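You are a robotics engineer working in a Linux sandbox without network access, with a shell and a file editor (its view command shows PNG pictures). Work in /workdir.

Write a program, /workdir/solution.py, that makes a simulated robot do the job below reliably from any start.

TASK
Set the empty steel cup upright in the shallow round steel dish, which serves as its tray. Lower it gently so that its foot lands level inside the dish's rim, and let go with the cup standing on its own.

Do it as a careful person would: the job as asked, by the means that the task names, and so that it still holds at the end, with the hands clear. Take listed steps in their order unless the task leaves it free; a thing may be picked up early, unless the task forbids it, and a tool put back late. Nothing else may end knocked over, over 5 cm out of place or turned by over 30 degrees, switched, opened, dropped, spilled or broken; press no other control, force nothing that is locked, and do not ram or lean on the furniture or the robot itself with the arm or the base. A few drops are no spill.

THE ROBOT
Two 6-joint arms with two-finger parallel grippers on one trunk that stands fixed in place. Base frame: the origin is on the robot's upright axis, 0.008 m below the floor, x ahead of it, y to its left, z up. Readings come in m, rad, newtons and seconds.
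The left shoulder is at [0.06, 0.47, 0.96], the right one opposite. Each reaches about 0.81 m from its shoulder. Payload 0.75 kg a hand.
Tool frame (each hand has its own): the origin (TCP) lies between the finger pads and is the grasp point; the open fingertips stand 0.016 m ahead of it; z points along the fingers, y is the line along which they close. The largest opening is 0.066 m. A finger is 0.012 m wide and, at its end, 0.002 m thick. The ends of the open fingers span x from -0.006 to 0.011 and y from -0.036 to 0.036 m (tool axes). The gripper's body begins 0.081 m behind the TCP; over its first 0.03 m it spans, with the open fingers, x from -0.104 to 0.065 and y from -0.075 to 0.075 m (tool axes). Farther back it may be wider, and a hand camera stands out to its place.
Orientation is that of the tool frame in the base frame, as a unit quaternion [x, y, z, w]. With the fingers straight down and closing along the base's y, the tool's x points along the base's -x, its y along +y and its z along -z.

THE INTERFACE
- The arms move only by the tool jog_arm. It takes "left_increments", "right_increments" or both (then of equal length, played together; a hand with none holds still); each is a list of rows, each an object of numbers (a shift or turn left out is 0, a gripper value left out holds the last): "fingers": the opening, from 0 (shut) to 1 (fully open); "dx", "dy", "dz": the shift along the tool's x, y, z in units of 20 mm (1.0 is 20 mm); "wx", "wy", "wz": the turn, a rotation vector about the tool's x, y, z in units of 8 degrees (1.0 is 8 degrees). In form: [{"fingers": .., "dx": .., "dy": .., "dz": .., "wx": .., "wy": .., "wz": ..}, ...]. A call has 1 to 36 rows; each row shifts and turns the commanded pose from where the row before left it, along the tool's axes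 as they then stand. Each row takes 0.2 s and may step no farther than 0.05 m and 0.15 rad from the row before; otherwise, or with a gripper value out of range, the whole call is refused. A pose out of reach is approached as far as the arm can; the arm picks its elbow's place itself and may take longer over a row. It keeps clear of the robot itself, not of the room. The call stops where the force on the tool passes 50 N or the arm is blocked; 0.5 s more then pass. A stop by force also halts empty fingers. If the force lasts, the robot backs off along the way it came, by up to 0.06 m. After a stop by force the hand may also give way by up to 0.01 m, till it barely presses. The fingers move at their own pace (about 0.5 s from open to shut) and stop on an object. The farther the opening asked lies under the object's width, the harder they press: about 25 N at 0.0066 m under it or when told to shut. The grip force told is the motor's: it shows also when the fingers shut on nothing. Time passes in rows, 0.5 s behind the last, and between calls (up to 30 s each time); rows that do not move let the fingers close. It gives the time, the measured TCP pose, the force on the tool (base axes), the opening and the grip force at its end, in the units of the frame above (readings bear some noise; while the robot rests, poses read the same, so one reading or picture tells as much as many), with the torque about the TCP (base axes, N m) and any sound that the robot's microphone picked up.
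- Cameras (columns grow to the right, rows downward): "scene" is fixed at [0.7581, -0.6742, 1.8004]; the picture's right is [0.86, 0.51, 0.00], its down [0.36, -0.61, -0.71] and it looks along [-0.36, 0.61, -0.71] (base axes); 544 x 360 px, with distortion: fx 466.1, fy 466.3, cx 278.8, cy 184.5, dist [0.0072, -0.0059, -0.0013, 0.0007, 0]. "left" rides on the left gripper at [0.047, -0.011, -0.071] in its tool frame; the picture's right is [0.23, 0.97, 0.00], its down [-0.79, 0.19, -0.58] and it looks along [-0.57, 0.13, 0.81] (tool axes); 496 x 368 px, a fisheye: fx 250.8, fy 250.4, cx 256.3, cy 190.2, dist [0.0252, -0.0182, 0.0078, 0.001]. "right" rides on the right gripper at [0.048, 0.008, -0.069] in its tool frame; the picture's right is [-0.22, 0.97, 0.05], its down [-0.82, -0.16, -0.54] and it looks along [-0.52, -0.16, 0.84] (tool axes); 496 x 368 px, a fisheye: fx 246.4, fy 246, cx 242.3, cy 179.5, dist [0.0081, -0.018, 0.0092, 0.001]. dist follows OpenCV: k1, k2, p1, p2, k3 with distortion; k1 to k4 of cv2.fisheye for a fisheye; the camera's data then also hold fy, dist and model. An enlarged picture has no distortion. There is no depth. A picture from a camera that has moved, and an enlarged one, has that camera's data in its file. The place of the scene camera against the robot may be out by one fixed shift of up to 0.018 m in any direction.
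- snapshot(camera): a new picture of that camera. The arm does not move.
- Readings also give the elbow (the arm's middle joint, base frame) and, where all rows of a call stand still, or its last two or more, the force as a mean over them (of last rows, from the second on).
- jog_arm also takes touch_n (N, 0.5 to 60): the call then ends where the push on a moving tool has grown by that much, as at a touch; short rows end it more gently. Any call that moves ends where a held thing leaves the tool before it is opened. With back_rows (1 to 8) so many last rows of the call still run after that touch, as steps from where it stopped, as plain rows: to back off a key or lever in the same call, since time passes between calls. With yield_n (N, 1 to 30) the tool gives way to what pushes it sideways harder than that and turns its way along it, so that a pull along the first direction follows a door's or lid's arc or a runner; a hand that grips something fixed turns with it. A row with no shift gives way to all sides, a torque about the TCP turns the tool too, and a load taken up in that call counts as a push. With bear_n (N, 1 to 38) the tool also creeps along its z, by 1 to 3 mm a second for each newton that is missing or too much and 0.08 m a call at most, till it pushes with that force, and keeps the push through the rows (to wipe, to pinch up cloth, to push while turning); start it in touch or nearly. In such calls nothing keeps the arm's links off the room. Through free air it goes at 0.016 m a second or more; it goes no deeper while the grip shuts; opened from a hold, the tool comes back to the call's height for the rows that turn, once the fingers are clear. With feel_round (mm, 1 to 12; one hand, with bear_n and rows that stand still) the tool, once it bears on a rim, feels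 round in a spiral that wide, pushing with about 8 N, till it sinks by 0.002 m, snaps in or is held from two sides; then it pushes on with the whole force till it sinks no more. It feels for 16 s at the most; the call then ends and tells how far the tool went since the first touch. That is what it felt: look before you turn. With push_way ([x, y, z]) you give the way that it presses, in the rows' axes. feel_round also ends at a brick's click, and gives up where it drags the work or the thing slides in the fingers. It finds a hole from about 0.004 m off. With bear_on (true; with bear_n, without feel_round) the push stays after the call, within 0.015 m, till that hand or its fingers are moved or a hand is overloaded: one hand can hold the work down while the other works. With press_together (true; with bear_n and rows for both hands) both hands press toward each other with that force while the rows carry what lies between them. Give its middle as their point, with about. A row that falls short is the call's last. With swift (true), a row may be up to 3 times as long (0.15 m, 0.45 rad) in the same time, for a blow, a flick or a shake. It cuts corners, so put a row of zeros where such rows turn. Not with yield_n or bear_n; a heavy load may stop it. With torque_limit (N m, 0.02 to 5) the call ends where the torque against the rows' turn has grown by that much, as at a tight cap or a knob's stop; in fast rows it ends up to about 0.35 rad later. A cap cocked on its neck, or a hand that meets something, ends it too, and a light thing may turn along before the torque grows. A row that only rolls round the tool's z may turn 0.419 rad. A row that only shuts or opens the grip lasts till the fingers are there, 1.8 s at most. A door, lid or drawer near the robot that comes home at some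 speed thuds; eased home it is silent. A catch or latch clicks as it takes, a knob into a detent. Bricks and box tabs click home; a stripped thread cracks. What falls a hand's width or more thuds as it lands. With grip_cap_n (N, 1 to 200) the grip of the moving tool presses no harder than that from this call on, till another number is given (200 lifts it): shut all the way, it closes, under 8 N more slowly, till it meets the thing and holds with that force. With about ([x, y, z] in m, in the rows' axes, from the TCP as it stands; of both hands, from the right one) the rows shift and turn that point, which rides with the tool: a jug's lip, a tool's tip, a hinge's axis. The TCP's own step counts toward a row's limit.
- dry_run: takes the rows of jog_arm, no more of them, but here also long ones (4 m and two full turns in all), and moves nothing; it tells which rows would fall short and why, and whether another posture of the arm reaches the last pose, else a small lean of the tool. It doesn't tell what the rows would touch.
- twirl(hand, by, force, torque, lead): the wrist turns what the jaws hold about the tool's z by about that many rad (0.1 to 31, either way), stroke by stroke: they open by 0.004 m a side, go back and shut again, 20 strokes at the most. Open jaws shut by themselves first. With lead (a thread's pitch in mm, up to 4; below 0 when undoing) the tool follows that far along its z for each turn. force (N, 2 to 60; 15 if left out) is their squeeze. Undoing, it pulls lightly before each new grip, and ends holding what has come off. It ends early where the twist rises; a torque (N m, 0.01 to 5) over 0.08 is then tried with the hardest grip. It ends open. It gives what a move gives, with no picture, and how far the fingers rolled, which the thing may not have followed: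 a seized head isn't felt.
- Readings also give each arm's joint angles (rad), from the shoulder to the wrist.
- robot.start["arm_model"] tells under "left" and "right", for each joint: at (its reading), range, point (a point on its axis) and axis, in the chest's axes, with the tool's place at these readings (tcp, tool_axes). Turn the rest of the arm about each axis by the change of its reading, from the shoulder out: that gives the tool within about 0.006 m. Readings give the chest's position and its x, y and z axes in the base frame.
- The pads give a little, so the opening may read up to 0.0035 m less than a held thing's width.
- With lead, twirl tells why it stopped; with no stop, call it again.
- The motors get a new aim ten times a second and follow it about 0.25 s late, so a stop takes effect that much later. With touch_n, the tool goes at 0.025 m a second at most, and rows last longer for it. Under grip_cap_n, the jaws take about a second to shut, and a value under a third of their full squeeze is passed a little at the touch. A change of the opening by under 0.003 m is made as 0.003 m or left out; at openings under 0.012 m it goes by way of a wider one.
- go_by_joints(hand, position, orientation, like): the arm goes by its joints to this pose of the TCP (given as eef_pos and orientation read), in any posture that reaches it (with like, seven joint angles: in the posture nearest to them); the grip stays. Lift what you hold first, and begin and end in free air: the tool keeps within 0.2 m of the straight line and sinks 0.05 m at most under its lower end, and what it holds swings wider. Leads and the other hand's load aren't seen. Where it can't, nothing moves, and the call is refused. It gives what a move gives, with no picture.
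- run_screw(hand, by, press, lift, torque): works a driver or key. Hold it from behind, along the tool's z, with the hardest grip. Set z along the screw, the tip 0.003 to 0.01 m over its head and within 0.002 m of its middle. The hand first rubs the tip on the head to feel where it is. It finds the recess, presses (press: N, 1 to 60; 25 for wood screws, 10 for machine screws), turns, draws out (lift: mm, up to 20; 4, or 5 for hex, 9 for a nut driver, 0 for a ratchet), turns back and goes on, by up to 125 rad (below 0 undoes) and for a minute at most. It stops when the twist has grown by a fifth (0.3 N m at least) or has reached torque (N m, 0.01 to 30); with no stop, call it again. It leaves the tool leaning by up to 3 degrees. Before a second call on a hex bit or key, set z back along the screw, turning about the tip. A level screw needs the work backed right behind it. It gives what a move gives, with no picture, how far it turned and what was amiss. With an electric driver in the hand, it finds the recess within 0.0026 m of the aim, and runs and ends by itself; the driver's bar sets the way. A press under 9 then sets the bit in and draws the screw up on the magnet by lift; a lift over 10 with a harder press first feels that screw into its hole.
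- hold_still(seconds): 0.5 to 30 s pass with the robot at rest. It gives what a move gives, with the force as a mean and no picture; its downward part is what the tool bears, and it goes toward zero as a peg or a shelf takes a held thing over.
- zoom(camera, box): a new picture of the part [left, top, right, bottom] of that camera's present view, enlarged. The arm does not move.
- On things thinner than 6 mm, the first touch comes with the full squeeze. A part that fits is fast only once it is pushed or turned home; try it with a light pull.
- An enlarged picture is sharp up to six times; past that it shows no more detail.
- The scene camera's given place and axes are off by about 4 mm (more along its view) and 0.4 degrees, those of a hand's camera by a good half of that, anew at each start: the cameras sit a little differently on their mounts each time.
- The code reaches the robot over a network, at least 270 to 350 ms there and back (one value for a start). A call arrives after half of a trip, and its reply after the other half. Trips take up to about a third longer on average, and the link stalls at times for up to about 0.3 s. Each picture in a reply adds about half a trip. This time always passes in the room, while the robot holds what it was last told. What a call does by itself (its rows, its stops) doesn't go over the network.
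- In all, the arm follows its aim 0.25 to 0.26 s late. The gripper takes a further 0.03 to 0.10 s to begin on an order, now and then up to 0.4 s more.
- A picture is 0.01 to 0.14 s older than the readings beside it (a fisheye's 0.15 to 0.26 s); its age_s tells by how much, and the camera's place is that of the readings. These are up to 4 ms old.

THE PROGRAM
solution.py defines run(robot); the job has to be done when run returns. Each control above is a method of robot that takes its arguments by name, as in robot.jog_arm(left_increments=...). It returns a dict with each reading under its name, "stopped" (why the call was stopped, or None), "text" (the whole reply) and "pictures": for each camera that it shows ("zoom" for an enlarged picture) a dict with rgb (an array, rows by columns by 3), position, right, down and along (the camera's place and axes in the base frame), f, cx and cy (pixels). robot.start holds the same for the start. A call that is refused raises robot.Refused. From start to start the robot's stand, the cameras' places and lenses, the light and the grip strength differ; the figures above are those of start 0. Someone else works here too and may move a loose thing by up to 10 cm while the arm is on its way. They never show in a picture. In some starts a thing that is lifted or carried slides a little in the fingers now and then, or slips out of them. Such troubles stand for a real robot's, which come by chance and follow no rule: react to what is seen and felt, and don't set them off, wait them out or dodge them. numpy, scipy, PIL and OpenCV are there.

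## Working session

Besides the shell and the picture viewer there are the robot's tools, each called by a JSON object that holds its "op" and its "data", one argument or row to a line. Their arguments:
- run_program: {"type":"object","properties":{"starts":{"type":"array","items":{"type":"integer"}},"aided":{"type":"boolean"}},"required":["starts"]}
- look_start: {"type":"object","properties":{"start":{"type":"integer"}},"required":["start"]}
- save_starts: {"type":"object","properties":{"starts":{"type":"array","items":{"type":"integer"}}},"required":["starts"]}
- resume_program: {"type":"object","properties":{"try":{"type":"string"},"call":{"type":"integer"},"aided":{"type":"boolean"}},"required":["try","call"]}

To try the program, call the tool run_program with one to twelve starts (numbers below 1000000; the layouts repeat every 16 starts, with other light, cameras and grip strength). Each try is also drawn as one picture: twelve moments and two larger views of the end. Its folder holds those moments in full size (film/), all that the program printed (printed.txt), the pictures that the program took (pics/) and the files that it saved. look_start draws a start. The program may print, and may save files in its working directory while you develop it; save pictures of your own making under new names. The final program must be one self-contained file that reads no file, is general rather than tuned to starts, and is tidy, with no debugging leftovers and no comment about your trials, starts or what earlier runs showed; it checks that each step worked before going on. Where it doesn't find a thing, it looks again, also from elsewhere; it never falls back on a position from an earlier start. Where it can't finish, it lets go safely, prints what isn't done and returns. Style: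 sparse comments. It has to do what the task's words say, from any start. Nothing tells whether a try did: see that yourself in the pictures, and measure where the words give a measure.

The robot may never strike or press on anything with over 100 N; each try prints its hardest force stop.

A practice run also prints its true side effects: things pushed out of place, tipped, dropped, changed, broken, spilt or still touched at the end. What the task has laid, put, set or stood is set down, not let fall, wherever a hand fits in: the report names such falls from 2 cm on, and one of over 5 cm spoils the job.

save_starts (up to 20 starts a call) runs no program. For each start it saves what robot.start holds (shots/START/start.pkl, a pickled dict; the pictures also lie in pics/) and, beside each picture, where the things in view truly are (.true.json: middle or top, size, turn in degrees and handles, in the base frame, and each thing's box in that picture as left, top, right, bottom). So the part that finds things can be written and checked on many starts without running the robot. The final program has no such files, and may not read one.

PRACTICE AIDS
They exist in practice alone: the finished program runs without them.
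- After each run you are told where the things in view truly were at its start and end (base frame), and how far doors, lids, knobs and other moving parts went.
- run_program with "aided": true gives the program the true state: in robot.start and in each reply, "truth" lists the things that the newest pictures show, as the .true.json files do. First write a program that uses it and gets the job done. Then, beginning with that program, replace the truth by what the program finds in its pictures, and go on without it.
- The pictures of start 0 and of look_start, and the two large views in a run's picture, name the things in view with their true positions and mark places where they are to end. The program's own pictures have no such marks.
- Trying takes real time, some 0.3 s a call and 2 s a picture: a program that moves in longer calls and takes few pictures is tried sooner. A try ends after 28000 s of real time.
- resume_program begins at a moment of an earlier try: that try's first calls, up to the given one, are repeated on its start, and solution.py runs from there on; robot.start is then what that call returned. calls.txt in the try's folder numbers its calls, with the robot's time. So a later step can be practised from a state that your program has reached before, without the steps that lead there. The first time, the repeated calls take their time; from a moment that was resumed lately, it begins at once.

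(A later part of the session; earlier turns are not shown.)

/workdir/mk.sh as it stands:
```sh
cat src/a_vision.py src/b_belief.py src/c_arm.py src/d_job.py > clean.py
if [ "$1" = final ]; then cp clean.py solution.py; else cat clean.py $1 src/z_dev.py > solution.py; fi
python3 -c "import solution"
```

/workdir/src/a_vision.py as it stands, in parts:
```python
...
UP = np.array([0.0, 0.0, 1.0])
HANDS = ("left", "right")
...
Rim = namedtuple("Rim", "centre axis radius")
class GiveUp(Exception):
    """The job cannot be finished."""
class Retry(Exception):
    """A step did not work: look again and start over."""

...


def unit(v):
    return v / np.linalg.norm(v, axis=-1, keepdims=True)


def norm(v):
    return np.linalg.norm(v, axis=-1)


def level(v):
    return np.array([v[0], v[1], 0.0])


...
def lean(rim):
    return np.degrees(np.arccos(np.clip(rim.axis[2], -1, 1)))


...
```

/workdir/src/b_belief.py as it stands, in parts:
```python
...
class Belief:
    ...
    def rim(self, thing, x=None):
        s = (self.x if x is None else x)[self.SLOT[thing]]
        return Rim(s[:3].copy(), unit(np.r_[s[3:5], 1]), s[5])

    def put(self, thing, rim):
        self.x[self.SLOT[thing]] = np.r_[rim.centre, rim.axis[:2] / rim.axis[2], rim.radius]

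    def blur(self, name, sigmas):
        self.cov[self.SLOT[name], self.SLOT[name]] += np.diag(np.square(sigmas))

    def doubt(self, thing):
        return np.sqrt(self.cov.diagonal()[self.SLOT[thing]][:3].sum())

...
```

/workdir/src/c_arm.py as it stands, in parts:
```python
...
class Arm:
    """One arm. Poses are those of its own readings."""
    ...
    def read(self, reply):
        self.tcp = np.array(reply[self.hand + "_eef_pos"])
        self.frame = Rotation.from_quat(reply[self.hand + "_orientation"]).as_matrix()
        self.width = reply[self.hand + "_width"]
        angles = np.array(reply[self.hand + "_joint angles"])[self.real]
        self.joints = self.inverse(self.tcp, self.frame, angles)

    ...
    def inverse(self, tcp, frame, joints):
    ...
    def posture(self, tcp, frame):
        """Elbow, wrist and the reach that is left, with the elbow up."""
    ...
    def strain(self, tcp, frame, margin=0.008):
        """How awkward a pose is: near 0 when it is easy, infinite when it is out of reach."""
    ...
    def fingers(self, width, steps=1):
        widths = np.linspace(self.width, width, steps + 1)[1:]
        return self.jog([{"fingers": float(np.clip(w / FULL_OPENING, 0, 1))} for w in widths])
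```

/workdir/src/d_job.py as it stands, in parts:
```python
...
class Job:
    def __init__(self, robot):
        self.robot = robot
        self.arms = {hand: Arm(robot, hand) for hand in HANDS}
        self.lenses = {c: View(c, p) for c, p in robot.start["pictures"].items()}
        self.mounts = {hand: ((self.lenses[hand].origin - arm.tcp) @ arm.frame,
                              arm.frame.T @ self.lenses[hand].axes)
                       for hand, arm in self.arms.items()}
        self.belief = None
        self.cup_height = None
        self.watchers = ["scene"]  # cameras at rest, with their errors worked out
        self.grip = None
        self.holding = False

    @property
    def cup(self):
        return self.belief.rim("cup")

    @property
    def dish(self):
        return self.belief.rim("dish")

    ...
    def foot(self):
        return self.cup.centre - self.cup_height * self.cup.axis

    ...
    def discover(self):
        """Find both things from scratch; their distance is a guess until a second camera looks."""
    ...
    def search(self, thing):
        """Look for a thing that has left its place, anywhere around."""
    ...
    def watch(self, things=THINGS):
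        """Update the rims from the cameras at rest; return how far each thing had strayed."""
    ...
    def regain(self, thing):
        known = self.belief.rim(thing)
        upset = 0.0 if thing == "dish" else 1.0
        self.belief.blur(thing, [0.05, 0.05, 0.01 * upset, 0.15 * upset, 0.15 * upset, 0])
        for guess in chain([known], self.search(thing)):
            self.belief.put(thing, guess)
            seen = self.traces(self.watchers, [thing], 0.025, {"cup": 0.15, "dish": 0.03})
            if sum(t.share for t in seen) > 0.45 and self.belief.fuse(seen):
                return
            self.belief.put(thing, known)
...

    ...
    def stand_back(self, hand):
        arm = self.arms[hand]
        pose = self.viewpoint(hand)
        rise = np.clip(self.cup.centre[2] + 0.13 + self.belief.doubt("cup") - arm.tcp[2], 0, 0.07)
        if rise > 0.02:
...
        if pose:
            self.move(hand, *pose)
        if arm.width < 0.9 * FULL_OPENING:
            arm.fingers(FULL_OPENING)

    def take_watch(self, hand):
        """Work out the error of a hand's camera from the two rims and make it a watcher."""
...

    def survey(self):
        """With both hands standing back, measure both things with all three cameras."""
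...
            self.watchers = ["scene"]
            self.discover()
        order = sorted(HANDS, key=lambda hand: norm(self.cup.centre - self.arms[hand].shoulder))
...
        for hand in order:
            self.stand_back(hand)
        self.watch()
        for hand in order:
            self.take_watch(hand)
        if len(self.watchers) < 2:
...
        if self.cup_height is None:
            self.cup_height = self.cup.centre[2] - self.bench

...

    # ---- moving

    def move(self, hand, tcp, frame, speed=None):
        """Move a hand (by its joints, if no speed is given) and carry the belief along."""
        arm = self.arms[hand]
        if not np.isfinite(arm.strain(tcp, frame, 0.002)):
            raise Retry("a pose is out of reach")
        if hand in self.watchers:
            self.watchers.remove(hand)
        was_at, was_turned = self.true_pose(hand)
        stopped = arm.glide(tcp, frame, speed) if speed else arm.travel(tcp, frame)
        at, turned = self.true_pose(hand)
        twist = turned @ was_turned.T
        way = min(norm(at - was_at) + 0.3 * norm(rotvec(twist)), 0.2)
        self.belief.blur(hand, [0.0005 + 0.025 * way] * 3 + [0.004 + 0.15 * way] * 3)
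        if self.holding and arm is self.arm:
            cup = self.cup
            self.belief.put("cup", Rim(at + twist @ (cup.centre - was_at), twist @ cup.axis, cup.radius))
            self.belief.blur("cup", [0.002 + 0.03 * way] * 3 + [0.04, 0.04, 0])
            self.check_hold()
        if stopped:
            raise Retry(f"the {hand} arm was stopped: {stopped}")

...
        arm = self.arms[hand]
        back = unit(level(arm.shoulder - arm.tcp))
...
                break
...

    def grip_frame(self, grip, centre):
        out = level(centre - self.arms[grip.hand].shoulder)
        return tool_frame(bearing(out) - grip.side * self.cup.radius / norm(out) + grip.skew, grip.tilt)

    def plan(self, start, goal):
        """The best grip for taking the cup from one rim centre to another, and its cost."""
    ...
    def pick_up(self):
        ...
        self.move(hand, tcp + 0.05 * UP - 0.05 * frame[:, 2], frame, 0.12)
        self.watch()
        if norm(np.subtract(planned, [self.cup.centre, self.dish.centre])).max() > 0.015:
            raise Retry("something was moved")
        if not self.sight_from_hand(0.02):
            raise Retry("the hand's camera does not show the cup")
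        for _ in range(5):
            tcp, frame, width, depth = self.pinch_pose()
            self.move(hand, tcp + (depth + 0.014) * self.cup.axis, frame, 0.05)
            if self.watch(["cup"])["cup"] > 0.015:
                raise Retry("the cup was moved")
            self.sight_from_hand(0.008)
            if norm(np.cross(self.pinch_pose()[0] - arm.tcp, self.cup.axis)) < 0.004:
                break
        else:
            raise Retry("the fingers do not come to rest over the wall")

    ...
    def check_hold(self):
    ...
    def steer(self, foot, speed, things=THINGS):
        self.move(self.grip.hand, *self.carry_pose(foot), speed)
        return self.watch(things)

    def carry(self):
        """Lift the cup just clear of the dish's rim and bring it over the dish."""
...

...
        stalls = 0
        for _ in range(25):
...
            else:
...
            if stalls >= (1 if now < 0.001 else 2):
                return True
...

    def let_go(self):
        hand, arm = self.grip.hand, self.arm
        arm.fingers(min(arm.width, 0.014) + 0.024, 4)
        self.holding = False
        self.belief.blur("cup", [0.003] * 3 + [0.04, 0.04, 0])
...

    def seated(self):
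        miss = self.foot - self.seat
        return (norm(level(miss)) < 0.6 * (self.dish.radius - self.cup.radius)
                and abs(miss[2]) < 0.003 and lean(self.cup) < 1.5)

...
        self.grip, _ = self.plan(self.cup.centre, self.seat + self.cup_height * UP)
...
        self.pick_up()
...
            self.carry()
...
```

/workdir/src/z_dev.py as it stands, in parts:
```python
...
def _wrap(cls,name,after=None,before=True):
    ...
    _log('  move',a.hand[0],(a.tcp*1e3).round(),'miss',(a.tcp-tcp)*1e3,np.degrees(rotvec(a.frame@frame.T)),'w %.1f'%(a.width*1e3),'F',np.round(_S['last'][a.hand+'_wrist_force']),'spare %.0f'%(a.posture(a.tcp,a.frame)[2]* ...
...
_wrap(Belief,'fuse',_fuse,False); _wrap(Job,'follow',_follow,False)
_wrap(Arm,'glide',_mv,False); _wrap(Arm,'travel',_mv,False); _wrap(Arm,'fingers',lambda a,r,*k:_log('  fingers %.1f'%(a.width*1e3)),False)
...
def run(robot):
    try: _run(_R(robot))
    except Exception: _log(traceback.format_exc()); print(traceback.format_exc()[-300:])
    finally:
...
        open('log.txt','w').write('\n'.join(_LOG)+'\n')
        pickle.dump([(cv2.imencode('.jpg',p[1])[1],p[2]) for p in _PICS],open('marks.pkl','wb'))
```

```bash
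cd /workdir; cat $(ls -d runs/*_start0 | tail -1)/log.txt
```

```text
  0   0.0 > survey
  4   4.7   move r [ 258. -234. 1174.] miss [ 0.3 -1.3 -0.9] [ 0.1 -0.  -0.1] w 65.9 F [ 9. 12. 10.] spare 89
  6   7.4   move r [ 286. -253. 1247.] miss [ 3.1  4.3 -6.5] [-0.9  1.   0.1] w 65.9 F [ 6.  9. 13.] spare 121
  7   9.9   move l [ 233.  168. 1174.] miss [-0.   1.  -1.2] [ 0.2 -0.  -0. ] w 65.9 F [ 10. -16.  13.] spare 63
  9  12.8   move l [ 331.  161. 1227.] miss [  4.8  -5.7 -15.1] [1.9 1.8 0.2] w 65.9 F [ 7. -6.  4.] spare 67
 11  12.8   watch sc:0.88/0.4 sd:0.96/0.8 foot-seat [ -18.9 -175.6  -10.6] lean [0. 0.] | true [ -17 -175   31] tilt 0/0 err [-1.9 -0.6 -4.6] DISH [0.511, 0.028, 0.949]
 14  12.8   take right rc:1.00/0.4 rd:0.98/0.4 shift [-0.3 -1.9 -1. ] turn [-3.  -0.9  2.4]
 16  12.8   take left lc:1.00/0.3 ld:0.92/0.5 shift [-8.6  0.2  5. ] turn [-1.6 -0.2 -2.4]
 22  12.8   watch sc:0.88/0.4 sd:0.94/0.7 rc:1.00/0.3 rd:0.92/0.5 lc:1.00/0.3 ld:0.93/0.5 foot-seat [ -16.7 -175.2   -3.6] lean [0. 0.] | true [ -17 -175   31] tilt 0/0 err [ 0.3 -0.2  1.1]
 22  12.8   surveyed ['scene', 'right', 'left'] cup [ 497.6 -149.9 1018.9] R,Rd,H [39.8 49.1 82.5] [([0.494, -0.147], [0.94, 1.02], [0.081, 0.079, 0.08])]
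 22  12.8 > pick_up
 23  23.7   move r [ 452. -139. 1089.] miss [  1.1  -0.6 -10. ] [-0.9  0.9 -0.1] w 65.9 F [-12.  -9.  -5.] spare 142
 27  23.7   watch sc:0.81/0.4 sd:0.93/0.7 lc:1.00/0.3 ld:0.93/0.5 foot-seat [ -16.7 -175.1   -4.2] lean [0. 0.] | true [ -17 -175   31] tilt 0/0 err [ 0.3 -0.1  0.8]
 28  23.7   sight rc:0.95/0.4 rd:1.00/0.5 shift [ 4.7  0.2 -4.6] turn [-3.1 -0.8  2.1]
 30  28.7   move r [ 475. -119. 1046.] miss [-2.2 -2.6 -9.8] [-0.9  1.1 -0.2] w 65.9 F [-13. -10.  -3.] spare 139
 32  28.7   watch sc:0.64/0.4 lc:0.41/0.4 foot-seat [ -16.8 -175.    -4.2] lean [0. 0.] | true [ -17 -175   31] tilt 0/0 err [0.3 0.  0.7]
 33  28.7   sight rc:0.86/0.3 rd:0.85/0.4 shift [ 4.1  0.5 -5.1] turn [-3.  -0.9  2.3]
 34  31.6   fingers 36.0
 35  33.6   move r [ 477. -116. 1025.] miss [-0.6  0.7  1.1] [0.3 0.1 0.4] w 36.0 F [1. 3. 8.] spare 151
 36  35.4   move r [ 478. -116. 1017.] miss [-0.1  1.1  0.7] [-0.3 -0.3 -0.1] w 36.0 F [2. 2. 7.] spare 154
 38  35.4   watch sc:0.63/0.3 lc:0.47/0.4 foot-seat [ -16.7 -175.    -4.3] lean [0.1 0. ] | true [ -17 -175   31] tilt 0/0 err [0.3 0.  0.7]
 39  38.5   fingers 6.7
 39  38.5   grip right -1 [45.  0.] w,depth [ 9.9 26.6]
 39  38.5 > carry
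 40  41.0   move r [ 476. -116. 1044.] miss [-1.1 -0.6 -1.8] [-0.1  0.1  0.2] w 6.6 F [ -0.   0. -10.] spare 142
 44  41.0   watch sc:0.63/0.3 sd:0.92/0.7 lc:0.37/0.4 ld:0.93/0.6 foot-seat [ -11.2 -174.2   27.1] lean [-2.3  1.1] | true [ -14 -173   62] tilt 3/0 err [ 1.2 -0.4  1. ]
 45  45.5   move r [ 482.  -62. 1046.] miss [ 1.6 -0.3  0.7] [-0.1  0.2 -0.5] w 6.6 F [-14. -12.  -6.] spare 101
 49  45.5   watch sc:0.47/0.4 sd:0.65/0.7 lc:0.47/0.5 ld:0.93/0.5 foot-seat [  -7.6 -116.9   25.9] lean [0.7 0.1] | true [  -8 -117   61] tilt 0/0 err [0.9 0.2 0.9]
 50  50.3   move r [ 482.   -6. 1045.] miss [-0.3 -1.1 -1.3] [-0.2 -0.1 -0. ] w 6.6 F [-6. -6. -1.] spare 66
 52  50.3   watch sc:0.57/0.2 sd:0.38/0.5 lc:0.48/0.3 ld:0.76/0.7 foot-seat [ -3.8 -60.2  25.2] lean [-0.1  0.1] | true [ -5 -60  61] tilt 1/0 err [ 1.1 -0.2  0.2]
 53  53.9   move r [ 485.   53. 1045.] miss [ 0.5  0.4 -1.6] [ 0.1  0.1 -0.1] w 6.6 F [-7. -9.  0.] spare 23
 55  53.9   watch sc:0.53/0.2 sd:0.66/0.8 lc:0.47/0.2 ld:0.63/0.5 foot-seat [ 0.6  0.1 24.5] lean [ 0.1 -0.1] | true [ 0  0 60] tilt 1/0 err [0.7 0.1 0.5]
 55  53.9 > lower
 56  57.2   move r [ 486.   54. 1025.] miss [ 1.   1.1 -4.5] [0.  0.3 0.2] w 6.6 F [22. 24.  5.] spare 30
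 58  57.2   watch sc:0.52/0.2 sd:0.67/0.9 lc:0.47/0.3 ld:0.61/0.9 foot-seat [0.2 1.4 4. ] lean [0.3 0. ] | true [ 0  1 40] tilt 0/0 err [ 0.4  0.4 -0. ]
 59  60.0   move r [ 485.   53. 1023.] miss [ 0.1 -0.1 -0.1] [-0.4 -0.3  0.1] w 6.6 F [21. 25.  5.] spare 32
 61  60.0   watch sc:0.53/0.2 sd:0.66/0.8 lc:0.47/0.3 ld:0.61/0.8 foot-seat [ 0.4 -0.3  2.1] lean [-0.3  0.3] | true [ 0  0 38] tilt 1/0 err [ 0.2 -0.1  0. ]
 62  62.8   move r [ 484.   52. 1021.] miss [-1.2  0.1  0.4] [ 0.3  0.4 -0.1] w 6.6 F [21. 26.  5.] spare 33
 64  62.8   watch sc:0.51/0.2 sd:0.63/0.8 lc:0.47/0.1 ld:0.60/0.8 foot-seat [-1.1  0.4 -0.3] lean [ 0.2 -0.3] | true [-2  0 35] tilt 1/0 err [1.  0.2 0.7]
 65  65.6   move r [ 486.   51. 1020.] miss [ 1.2 -1.3  1.8] [ 0.  -0.1 -0.3] w 6.6 F [-3. -4.  0.] spare 33
 67  65.6   watch sc:0.53/0.2 sd:0.65/0.7 lc:0.47/0.2 ld:0.61/0.8 foot-seat [ 1.1 -1.6 -0.3] lean [-0.2 -0. ] | true [ 0 -2 36] tilt 1/0 err [ 1.   0.4 -0.3]
 67  65.6 > let_go
 68  68.6   fingers 30.6
 69  71.4   move r [ 482.   46. 1068.] miss [-1.   0.   2.2] [ 0.2 -0.   0.4] w 30.6 F [-18. -20. -11.] spare 21
 70  73.8   move r [ 439.   -7. 1141.] miss [1.1 1.1 2.4] [ 0.2 -0.2  0. ] w 30.6 F [16. 20.  9.] spare 44
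 72  76.3   move r [ 377. -135. 1195.] miss [  5.    6.8 -14.3] [-1.1  1.2  0.2] w 30.6 F [12. 12.  9.] spare 91
 73  77.6   fingers 65.9
 75  77.6   watch sc:0.95/0.2 sd:0.66/0.6 lc:1.00/0.2 ld:0.64/0.7 foot-seat [ 0.8 -1.6 -0.7] lean [0.3 0.1] | true [ 0 -2 35] tilt 0/0 err [1.  0.5 0.3]
```

```bash
cd /workdir; python3 - <<'EOF'
import re
p='src/d_job.py'; s=open(p).read()
def sub(a,b):
    global s
    assert s.count(a)==1,(a,s.count(a)); s=s.replace(a,b)
sub("(depth + 0.014) * self.cup.axis, frame)","(depth + 0.014) * self.cup.axis, frame, 0.05)")
i=s.index("    def survey(self):"); j=s.index("    # ---- moving")
s=s[:i]+'''    def survey(self):
        """With both hands standing back, measure both things with all three cameras."""
        if self.belief is None:
            self.watchers = ["scene"]
            self.discover()
        order = sorted(HANDS, key=lambda hand: norm(self.cup.centre - self.arms[hand].shoulder))
        order = [hand for hand in order if not self.well_placed(hand)]
        for hand in order:
            self.stand_back(hand)
        self.watch()
        for hand in order:
            self.take_watch(hand)
        if len(self.watchers) < 2:
            raise Lost("no hand camera shows both things")
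        if max(self.watch().values()) > 0.004 and self.cup_height is None:
            raise Lost("something moved while it was being measured")
        if self.cup_height is None:
            self.cup_height = self.cup.centre[2] - self.bench

    def well_placed(self, hand):
        room = min(norm(level(self.arms[hand].tcp - rim.centre)) for rim in (self.cup, self.dish))
        return hand in self.watchers and room > 0.17

'''+s[j:]
i=s.index("    def lower(self):")
s=s[:i]+'''    def lower(self, spot):
        """Let the cup down by stages, centred over spot() and level, until it is borne."""
        stalls = 0
        for _ in range(25):
            miss, tilt = self.foot - spot(), lean(self.cup)
            gap, off = miss[2], norm(level(miss))
            if off > 0.012:
                return False
            if gap < 0.0035 and off < 0.0025 and tilt < 1.5:
                aim = level(miss) + min(gap - 0.002, -0.0005) * UP
            elif off < 0.0015 + 0.15 * gap and tilt < 1 + 60 * gap:
                aim = 0.25 * level(miss) + max(0.45 * gap - 0.001, 0.002) * UP
            else:
                aim = 0.2 * level(miss) + max(gap - 0.001, 0.004) * UP
            self.steer(spot() + aim, 0.02 if aim[2] > 0.005 else 0.008)
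            now = self.foot[2] - spot()[2]
            stalls = stalls + 1 if aim[2] < 0 and gap - now < 0.35 * (gap - aim[2]) else 0
            if stalls >= (1 if now < 0.001 else 2):
                return True
        return False

    def let_go(self):
        hand, arm = self.grip.hand, self.arm
        arm.fingers(min(arm.width, 0.014) + 0.024, 4)
        self.holding = False
        self.belief.blur("cup", [0.003] * 3 + [0.04, 0.04, 0])
        self.withdraw(hand, 0.04, 0.03)

    def seated(self):
        miss = self.foot - self.seat
        return (norm(level(miss)) < 0.6 * (self.dish.radius - self.cup.radius)
                and abs(miss[2]) < 0.003 and lean(self.cup) < 1.5)

    def transfer(self):
        self.grip, _ = self.plan(self.cup.centre, self.seat + self.cup_height * UP)
        if self.grip is None:
            raise GiveUp("no hand reaches both the cup and the dish")
        self.pick_up()
        for _ in range(3):
            self.carry()
            if self.lower(lambda: self.seat):
                return self.let_go()
        raise Retry("the cup did not come to rest in the dish")

    def recover(self):
        if self.holding:
            self.steer(level(self.foot) + self.bench * UP, 0.01)
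            self.let_go()


def run(robot):
    job = Job(robot)
    for _ in range(6):
        try:
            job.survey()
            if job.seated():
                print("The cup stands in the dish.")
                return
            job.transfer()
        except Retry as trouble:
            print(f"Starting over: {trouble}.")
            job.recover()
            if isinstance(trouble, Lost):
                job.belief = None
'''
sub('''        rise = np.clip(self.cup.centre[2] + 0.13 + self.belief.doubt("cup") - arm.tcp[2], 0, 0.07)
        if rise > 0.02:
            back = unit(level(arm.shoulder - arm.tcp))
            ways = [arm.tcp + rise * (UP + k * back) for k in (0, 0.5, 1, 1.5)]
            self.move(hand, min(ways, key=lambda tcp: arm.strain(tcp, arm.frame)), arm.frame, 0.1)
''','''        rise = np.clip(self.cup.centre[2] + 0.13 + self.belief.doubt("cup") - arm.tcp[2], 0, 0.07)
        if rise > 0.02:
            self.withdraw(hand, rise, 0.08)
''')
sub('''    def grip_frame(self''','''    def withdraw(self, hand, rise, speed):
        """Raise a hand, drawing it back no more than its reach demands."""
        arm = self.arms[hand]
        back = unit(level(arm.shoulder - arm.tcp))
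        for slant in np.arange(0, 2, 0.1):
            tcp = arm.tcp + rise * (UP + slant * back)
            if np.isfinite(arm.strain(tcp, arm.frame, 0.006)):
                break
        self.move(hand, tcp, arm.frame, speed)

    def grip_frame(self''')
sub('raise Retry(f"the {thing} is lost from sight")','raise Lost(f"the {thing} is lost from sight")')
sub('''            self.holding = False
            raise Retry("the cup is not in the fingers")''','''            self.holding = False
            self.belief.put("cup", Rim(level(self.foot) + (self.bench + self.cup_height) * UP, UP,
                                       self.cup.radius))
            self.belief.blur("cup", [0.02, 0.02, 0.01, 0.15, 0.15, 0])
            self.withdraw(self.grip.hand, 0.04, 0.04)
            raise Retry("the cup is not in the fingers")''')
sub('''        if stopped:
            raise Retry(f"the {hand}''','''            self.check_hold()
        if stopped:
            raise Retry(f"the {hand}''')
sub('''speed)
        self.check_hold()
        return self.watch(things)''','''speed)
        return self.watch(things)''')
open(p,'w').write(s)
p='src/a_vision.py'; s=open(p).read()
sub('''def unit(v):''','''class Lost(Retry):
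    """What was known of the things no longer holds."""


def unit(v):''')
open(p,'w').write(s)
p='src/z_dev.py'; s=open(p).read()
sub("_wrap(Belief,'fuse'","""_JN=[]; _gl=Arm.glide
def _glide(a,tcp,frame,*k):
    q0,f0=a.joints.copy(),a.flank.copy(); r=_gl(a,tcp,frame,*k)
    _JN.append((a.inverse(tcp,frame,a.joints)-q0,a.joints-q0,a.flank-f0,a.PLAY.copy(),np.ones(6)*a.posture(tcp,frame)[2])); return r
Arm.glide=_glide
_wrap(Belief,'fuse'""")
sub("        open('log.txt'","        pickle.dump(_JN,open('joints.pkl','wb'))\n        open('log.txt'")
open(p,'w').write(s)
EOF
sh mk.sh
cat > summ.py <<'EOF'
import sys,glob,re,numpy as np
runs=sorted(glob.glob('runs/*_start*')); last=sys.argv[1] if len(sys.argv)>1 else runs[-1][5:8]
for d in [r for r in runs if r[5:8]==last]:
    L=open(d+'/log.txt').read().split('\n')[:-1]
    ev=[' '.join(l.split()[:1]+l.split()[2:])[:110] for l in L if re.search('!!|STOPPED|SOUND|> regain|Traceback|Error',l)]
    g=[l.split('grip ')[1].split(' w,')[0] for l in L if '  grip' in l]
    W=[l for l in L if '  watch' in l]
    er=[np.abs(np.array(re.search(r'err \[(.*?)\]',l)[1].split(),float)).max() for l in W[1:] if 'err' in l]
    def after(tag): return [next((x for x in L[i:] if '  watch' in x),'') for i,l in enumerate(L) if tag in l]
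    def before(tag,k=1): return [[x for x in L[:i] if '  watch' in x][-k] for i,l in enumerate(L) if tag in l]
    def sh(l):
        m=re.search(r'true (.*) err',l) or re.search(r'foot-seat (.*)',l); return re.sub(' +',' ',m[1]) if m else ''
    print(d[5:],L[-1].split()[:2],g,'err %.1f'%max(er or [0]),'lift',[sh(l).split(']',1)[-1] for l in after('> carry')],'land',[sh(l) for l in before('> let_go',2)],'end',sh(W[-1]) if W else '','dishmoves',sum('DISH' in l for l in L)-1,'rej',sum(l.count('X ') for l in L))
    for e in ev: print('     ',e)
EOF
```

```text
(no output)
```

{"op": "run_program", "data": {
  "starts": [1,2,3,4,5,6,7,8],
  "aided": true
}}

```text
start 1: the program ran to its end; ended at 125 s after 126 calls; force stops 0; side effects: none; picture: runs/011_start1/film.png
truly, at the start (base frame, m): steel soaking cup middle [0.49, -0.116, 0.966], turned -75.0 degrees; steel parts dish middle [0.478, 0.04, 0.937], turned -104.0 degrees
truly, at the end (base frame, m): steel soaking cup middle [0.477, 0.04, 0.97], turned -51.0 degrees; steel parts dish middle [0.478, 0.04, 0.937], turned -104.0 degrees
truly, parts that move: screwdriver chuck turns from 0 (shut) to 360 (open) degrees: -0 at the start, -0 to -0 on the way, -0 at the end; torque setting sleeve turns from 0 (shut) to 1800 (open) degrees: 0 at the start, 0 to 0 on the way, 0 at the end; knurled collet nut turns from 0 (shut) to 180 (open) degrees: 0 at the start, 0 to 0 on the way, 0 at the end; pen button slides from 0 (shut) to 5 (open) mm: -0 at the start, -0 to -0 on the way, -0 at the end; right bench drawer slides from 0 (shut) to 392 (open) mm: 0 at the start, 0 to 0 on the way, 0 at the end; left bench drawer slides from 0 (shut) to 392 (open) mm: 0 at the start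, 0 to 0 on the way, 0 at the end
Starting over: no hand camera shows both things.
Starting over: the cup was moved.
The cup stands in the dish.

start 2: the program ran to its end; ended at 69 s after 80 calls; force stops 0; side effects: none; picture: runs/011_start2/film.png
truly, at the start (base frame, m): steel soaking cup middle [0.371, -0.08, 0.993], turned -87.0 degrees; steel parts dish middle [0.374, 0.088, 0.964], turned -108.0 degrees; yellow pencil middle [0.622, -0.295, 0.96], turned 10.0 degrees; router bit holder middle [0.672, 0.109, 0.973], turned -30.0 degrees
truly, at the end (base frame, m): steel soaking cup middle [0.371, -0.08, 0.993], turned -87.0 degrees; steel parts dish middle [0.374, 0.088, 0.964], turned -108.0 degrees
Starting over: no hand camera shows both things.
Starting over: no hand camera shows both things.
Starting over: no hand camera shows both things.
Starting over: no hand camera shows both things.
Starting over: no hand camera shows both things.
Starting over: no hand camera shows both things.

start 3: the program ran to its end; ended at 63 s after 80 calls; force stops 0; side effects: none; picture: runs/011_start3/film.png
truly, at the start (base frame, m): steel soaking cup middle [0.393, -0.066, 0.868], turned -69.0 degrees; steel parts dish middle [0.384, 0.083, 0.84], turned -87.0 degrees; precautions leaflet middle [0.581, 0.218, 0.843], its own corners [[0.617, 0.173, 0.853], [0.606, 0.269, 0.854], [0.545, 0.262, 0.831], [0.556, 0.166, 0.831]], 99% lying open; router bit holder middle [0.649, 0.132, 0.848], turned -70.0 degrees; round-over router bit middle [0.656, 0.113, 0.844], turned -70.0 degrees; case lid middle [0.666, 0.26, 0.837], turned to 180.0 degrees (shut 0.0, open 180.0); yellow pencil middle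 [0.609, -0.26, 0.834], turned 47.0 degrees; red click pen middle [0.668, -0.248, 0.838], turned 173.0 degrees; screwdriver chuck middle [0.689, -0.006, 0.848], turned to -0.0 degrees (shut 0.0, open 360.0); tapped steel plate middle [0.608, 0.494, 0.84], turned -50.0 degrees; sheet of notes middle [0.686, -0.275, 0.831], its own corners [[0.563, -0.167, 0.831], [0.551, -0.367, 0.831], [0.809, -0.384, 0.831], [0.822, -0.183, 0.831]], 100% lying open
truly, at the end (base frame, m): steel soaking cup middle [0.393, -0.066, 0.868], turned -69.0 degrees; steel parts dish middle [0.384, 0.083, 0.84], turned -87.0 degrees
truly, parts that move: case lid turns from 0 (shut) to 180 (open) degrees: 180 at the start, 180 to 180 on the way, 180 at the end; screwdriver chuck turns from 0 (shut) to 360 (open) degrees: -0 at the start, -0 to -0 on the way, -0 at the end
Starting over: no hand camera shows both things.
Starting over: no hand camera shows both things.
Starting over: no hand camera shows both things.
Starting over: no hand camera shows both things.
Starting over: no hand camera shows both things.
Starting over: no hand camera shows both things.

start 4: the program ran to its end; ended at 174 s after 168 calls; force stops 0; side effects: none; picture: runs/011_start4/film.png
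truly, at the start (base frame, m): steel soaking cup middle [0.449, 0.437, 0.996], turned -93.0 degrees; steel parts dish middle [0.418, 0.609, 0.968], turned -100.0 degrees; log card middle [0.645, -0.278, 0.959], turned -81.0 degrees
truly, at the end (base frame, m): steel soaking cup middle [0.416, 0.609, 1.0], turned -56.0 degrees; steel parts dish middle [0.419, 0.609, 0.968], turned -100.0 degrees; short ground wire middle [0.618, -0.061, 0.961], turned -179.0 degrees; medium ground wire middle [0.611, -0.092, 0.961], turned -175.0 degrees; right bench drawer middle [0.543, 0.163, 0.786], slid to 0.0667 (shut 0.0, open 0.403); long ground wire middle [0.604, -0.125, 0.961], turned -172.0 degrees; yellow pencil middle [0.68, 0.218, 0.963], turned 10.0 degrees
truly, parts that move: right bench drawer slides from 0 (shut) to 403 (open) mm: 66.7 at the start, 66.7 to 66.7 on the way, 66.7 at the end; torque setting sleeve turns from 0 (shut) to 1800 (open) degrees: 0 at the start, 0 to 0 on the way, 0 at the end; knurled collet nut turns from 0 (shut) to 180 (open) degrees: 0 at the start, 0 to 0 on the way, 0 at the end; screwdriver chuck turns from 0 (shut) to 360 (open) degrees: -0 at the start, -0 to -0 on the way, -0 at the end; left bench drawer slides from 0 (shut) to 403 (open) mm: 40.4 at the start, 40.4 to 40.4 on the way, 40.4 at the end
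Starting over: no hand camera shows both things.
Starting over: no hand camera shows both things.
Starting over: no hand camera shows both things.
Starting over: no hand camera shows both things.
The cup stands in the dish.

start 5: the program ran to its end; ended at 69 s after 88 calls; force stops 0; side effects: none; picture: runs/011_start5/film.png
truly, at the start (base frame, m): steel soaking cup middle [0.485, -0.02, 1.008], turned -76.0 degrees; steel parts dish middle [0.511, 0.152, 0.979], turned -88.0 degrees
truly, at the end (base frame, m): steel soaking cup middle [0.485, -0.02, 1.008], turned -76.0 degrees; steel parts dish middle [0.511, 0.152, 0.979], turned -88.0 degrees
Starting over: no hand camera shows both things.
Starting over: no hand camera shows both things.
Starting over: no hand camera shows both things.
Starting over: no hand camera shows both things.
Starting over: no hand camera shows both things.
Starting over: no hand camera shows both things.

start 6: the program ran to its end; ended at 19 s after 16 calls; force stops 0; side effects: none; picture: runs/011_start6/film.png
truly, at the start (base frame, m): steel soaking cup middle [0.551, -0.133, 1.01], turned -111.0 degrees; steel parts dish middle [0.572, 0.047, 0.98], turned -78.0 degrees; long ground wire middle [0.633, -0.712, 0.973], turned -179.0 degrees; medium ground wire middle [0.645, -0.681, 0.973], turned 177.0 degrees; short ground wire middle [0.656, -0.65, 0.973], turned 174.0 degrees
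truly, at the end (base frame, m): steel soaking cup middle [0.551, -0.133, 1.01], turned -111.0 degrees; steel parts dish middle [0.572, 0.047, 0.98], turned -78.0 degrees
Starting over: a pose is out of reach.
Starting over: a pose is out of reach.
Starting over: a pose is out of reach.
Starting over: a pose is out of reach.
Starting over: a pose is out of reach.
Starting over: a pose is out of reach.

start 7: the program ran to its end; ended at 73 s after 82 calls; force stops 0; side effects: none; picture: runs/011_start7/film.png
truly, at the start (base frame, m): steel soaking cup middle [0.4, -0.107, 0.88], turned -84.0 degrees; steel parts dish middle [0.383, 0.053, 0.854], turned -89.0 degrees; five millimeter flat bit middle [0.483, -0.251, 0.85], turned -76.0 degrees; router bit holder middle [0.622, 0.021, 0.862], turned -10.0 degrees; round-over router bit middle [0.643, 0.018, 0.862], turned -10.0 degrees; yellow pencil middle [0.634, -0.285, 0.85], turned 40.0 degrees
truly, at the end (base frame, m): steel soaking cup middle [0.4, -0.107, 0.88], turned -84.0 degrees; steel parts dish middle [0.383, 0.053, 0.854], turned -89.0 degrees; five millimeter flat bit middle [0.483, -0.251, 0.85], turned -76.0 degrees
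Starting over: no hand camera shows both things.
Starting over: no hand camera shows both things.
Starting over: no hand camera shows both things.
Starting over: no hand camera shows both things.
Starting over: no hand camera shows both things.
Starting over: no hand camera shows both things.

start 8: the program ran to its end; ended at 92 s after 86 calls; force stops 0; side effects: none; picture: runs/011_start8/film.png
truly, at the start (base frame, m): steel soaking cup middle [0.348, -0.113, 0.966], turned -73.0 degrees; steel parts dish middle [0.336, 0.049, 0.936], turned -108.0 degrees; yellow pencil middle [0.57, -0.342, 0.93], turned 12.0 degrees; router bit holder middle [0.601, -0.025, 0.943], turned -52.0 degrees; knurled collet nut middle [0.613, -0.04, 0.943], turned to 0.0 degrees (shut 0.0, open 180.0); round-over router bit middle [0.616, -0.043, 0.943], turned -52.0 degrees; red click pen middle [0.635, -0.333, 0.934], turned 167.0 degrees; screwdriver chuck middle [0.678, -0.068, 0.945], turned to -0.0 degrees (shut 0.0, open 360.0); torque setting sleeve middle [0.693, -0.114, 0.945], turned to 0.0 degrees (shut 0.0, open 1800.0); sheet of notes middle [0.653, -0.365, 0.927], its own corners [[0.527, -0.236, 0.927], [0.496, -0.456, 0.927], [0.78, -0.494, 0.927], [0.81, -0.275, 0.927]], 100% lying open; torque screwdriver middle [0.714, -0.182, 0.945], turned 108.0 degrees
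truly, at the end (base frame, m): steel soaking cup middle [0.337, 0.049, 0.97], turned -54.0 degrees; steel parts dish middle [0.336, 0.049, 0.936], turned -108.0 degrees
truly, parts that move: knurled collet nut turns from 0 (shut) to 180 (open) degrees: 0 at the start, 0 to 0 on the way, 0 at the end; screwdriver chuck turns from 0 (shut) to 360 (open) degrees: -0 at the start, -0 to -0 on the way, -0 at the end; torque setting sleeve turns from 0 (shut) to 1800 (open) degrees: 0 at the start, 0 to 0 on the way, 0 at the end; small bearing ring turns from 0 (shut) to 360 (open) degrees: 0 at the start, 0 to 0 on the way, 0 at the end; right bench drawer slides from 0 (shut) to 390 (open) mm: 0 at the start, 0 to 0 on the way, 0 at the end
The cup stands in the dish.
```

```bash
cd /workdir; python3 summ.py
```

```text
011_start1 ['126', '121.2'] ['right -1 [40.  0.]'] err 17.9 lift [' tilt 4/0'] land ['[ 0 0 34] tilt 1/0'] end [-1 0 33] tilt 0/0 dishmoves 0 rej 2
      14 !! survey Lost no hand camera shows both things
      43 > regain cup
      48 !! pick_up Retry the cup was moved
011_start2 ['80', '65.7'] [] err 10.5 lift [] land [] end [ -3 -168 29] tilt 0/0 dishmoves 0 rej 0
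      15 !! survey Lost no hand camera shows both things
      28 !! survey Lost no hand camera shows both things
      41 !! survey Lost no hand camera shows both things
      54 !! survey Lost no hand camera shows both things
      67 !! survey Lost no hand camera shows both things
      80 !! survey Lost no hand camera shows both things
011_start3 ['80', '60.0'] [] err 15.5 lift [] land [] end [ 9 -149 28] tilt 0/0 dishmoves 0 rej 0
      15 !! survey Lost no hand camera shows both things
      28 !! survey Lost no hand camera shows both things
      41 !! survey Lost no hand camera shows both things
      54 !! survey Lost no hand camera shows both things
      67 !! survey Lost no hand camera shows both things
      80 !! survey Lost no hand camera shows both things
011_start4 ['168', '170.7'] ['left -1 [25. 15.]'] err 12.0 lift [' tilt 0/0'] land ['[ 0 0 33] tilt 0/0'] end [-3 0 32] tilt 0/0 dishmoves 1 rej 1
      14 !! survey Lost no hand camera shows both things
      28 !! survey Lost no hand camera shows both things
      42 !! survey Lost no hand camera shows both things
      56 !! survey Lost no hand camera shows both things
011_start5 ['88', '64.0'] [] err 16.3 lift [] land [] end [ -26 -172 29] tilt 0/0 dishmoves 0 rej 0
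      13 !! survey Lost no hand camera shows both things
      28 !! survey Lost no hand camera shows both things
      43 !! survey Lost no hand camera shows both things
      58 !! survey Lost no hand camera shows both things
      73 !! survey Lost no hand camera shows both things
      88 !! survey Lost no hand camera shows both things
011_start6 ['16', '18.9'] [] err 0.0 lift [] land [] end  dishmoves -1 rej 0
      6 !! survey Retry a pose is out of reach
      8 !! survey Retry a pose is out of reach
      10 !! survey Retry a pose is out of reach
      12 !! survey Retry a pose is out of reach
      14 !! survey Retry a pose is out of reach
      16 !! survey Retry a pose is out of reach
011_start7 ['82', '69.2'] [] err 17.9 lift [] land [] end [ 17 -160 26] tilt 0/0 dishmoves 0 rej 0
      17 !! survey Lost no hand camera shows both things
      30 !! survey Lost no hand camera shows both things
      43 !! survey Lost no hand camera shows both things
      56 !! survey Lost no hand camera shows both things
      69 !! survey Lost no hand camera shows both things
      82 !! survey Lost no hand camera shows both things
011_start8 ['86', '88.7'] ['left -1 [40.  0.]'] err 1.7 lift [' tilt 2/0'] land ['[ 0 1 34] tilt 0/0'] end [ 1 0 34] tilt 0/0 dishmoves 0 rej 0
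```

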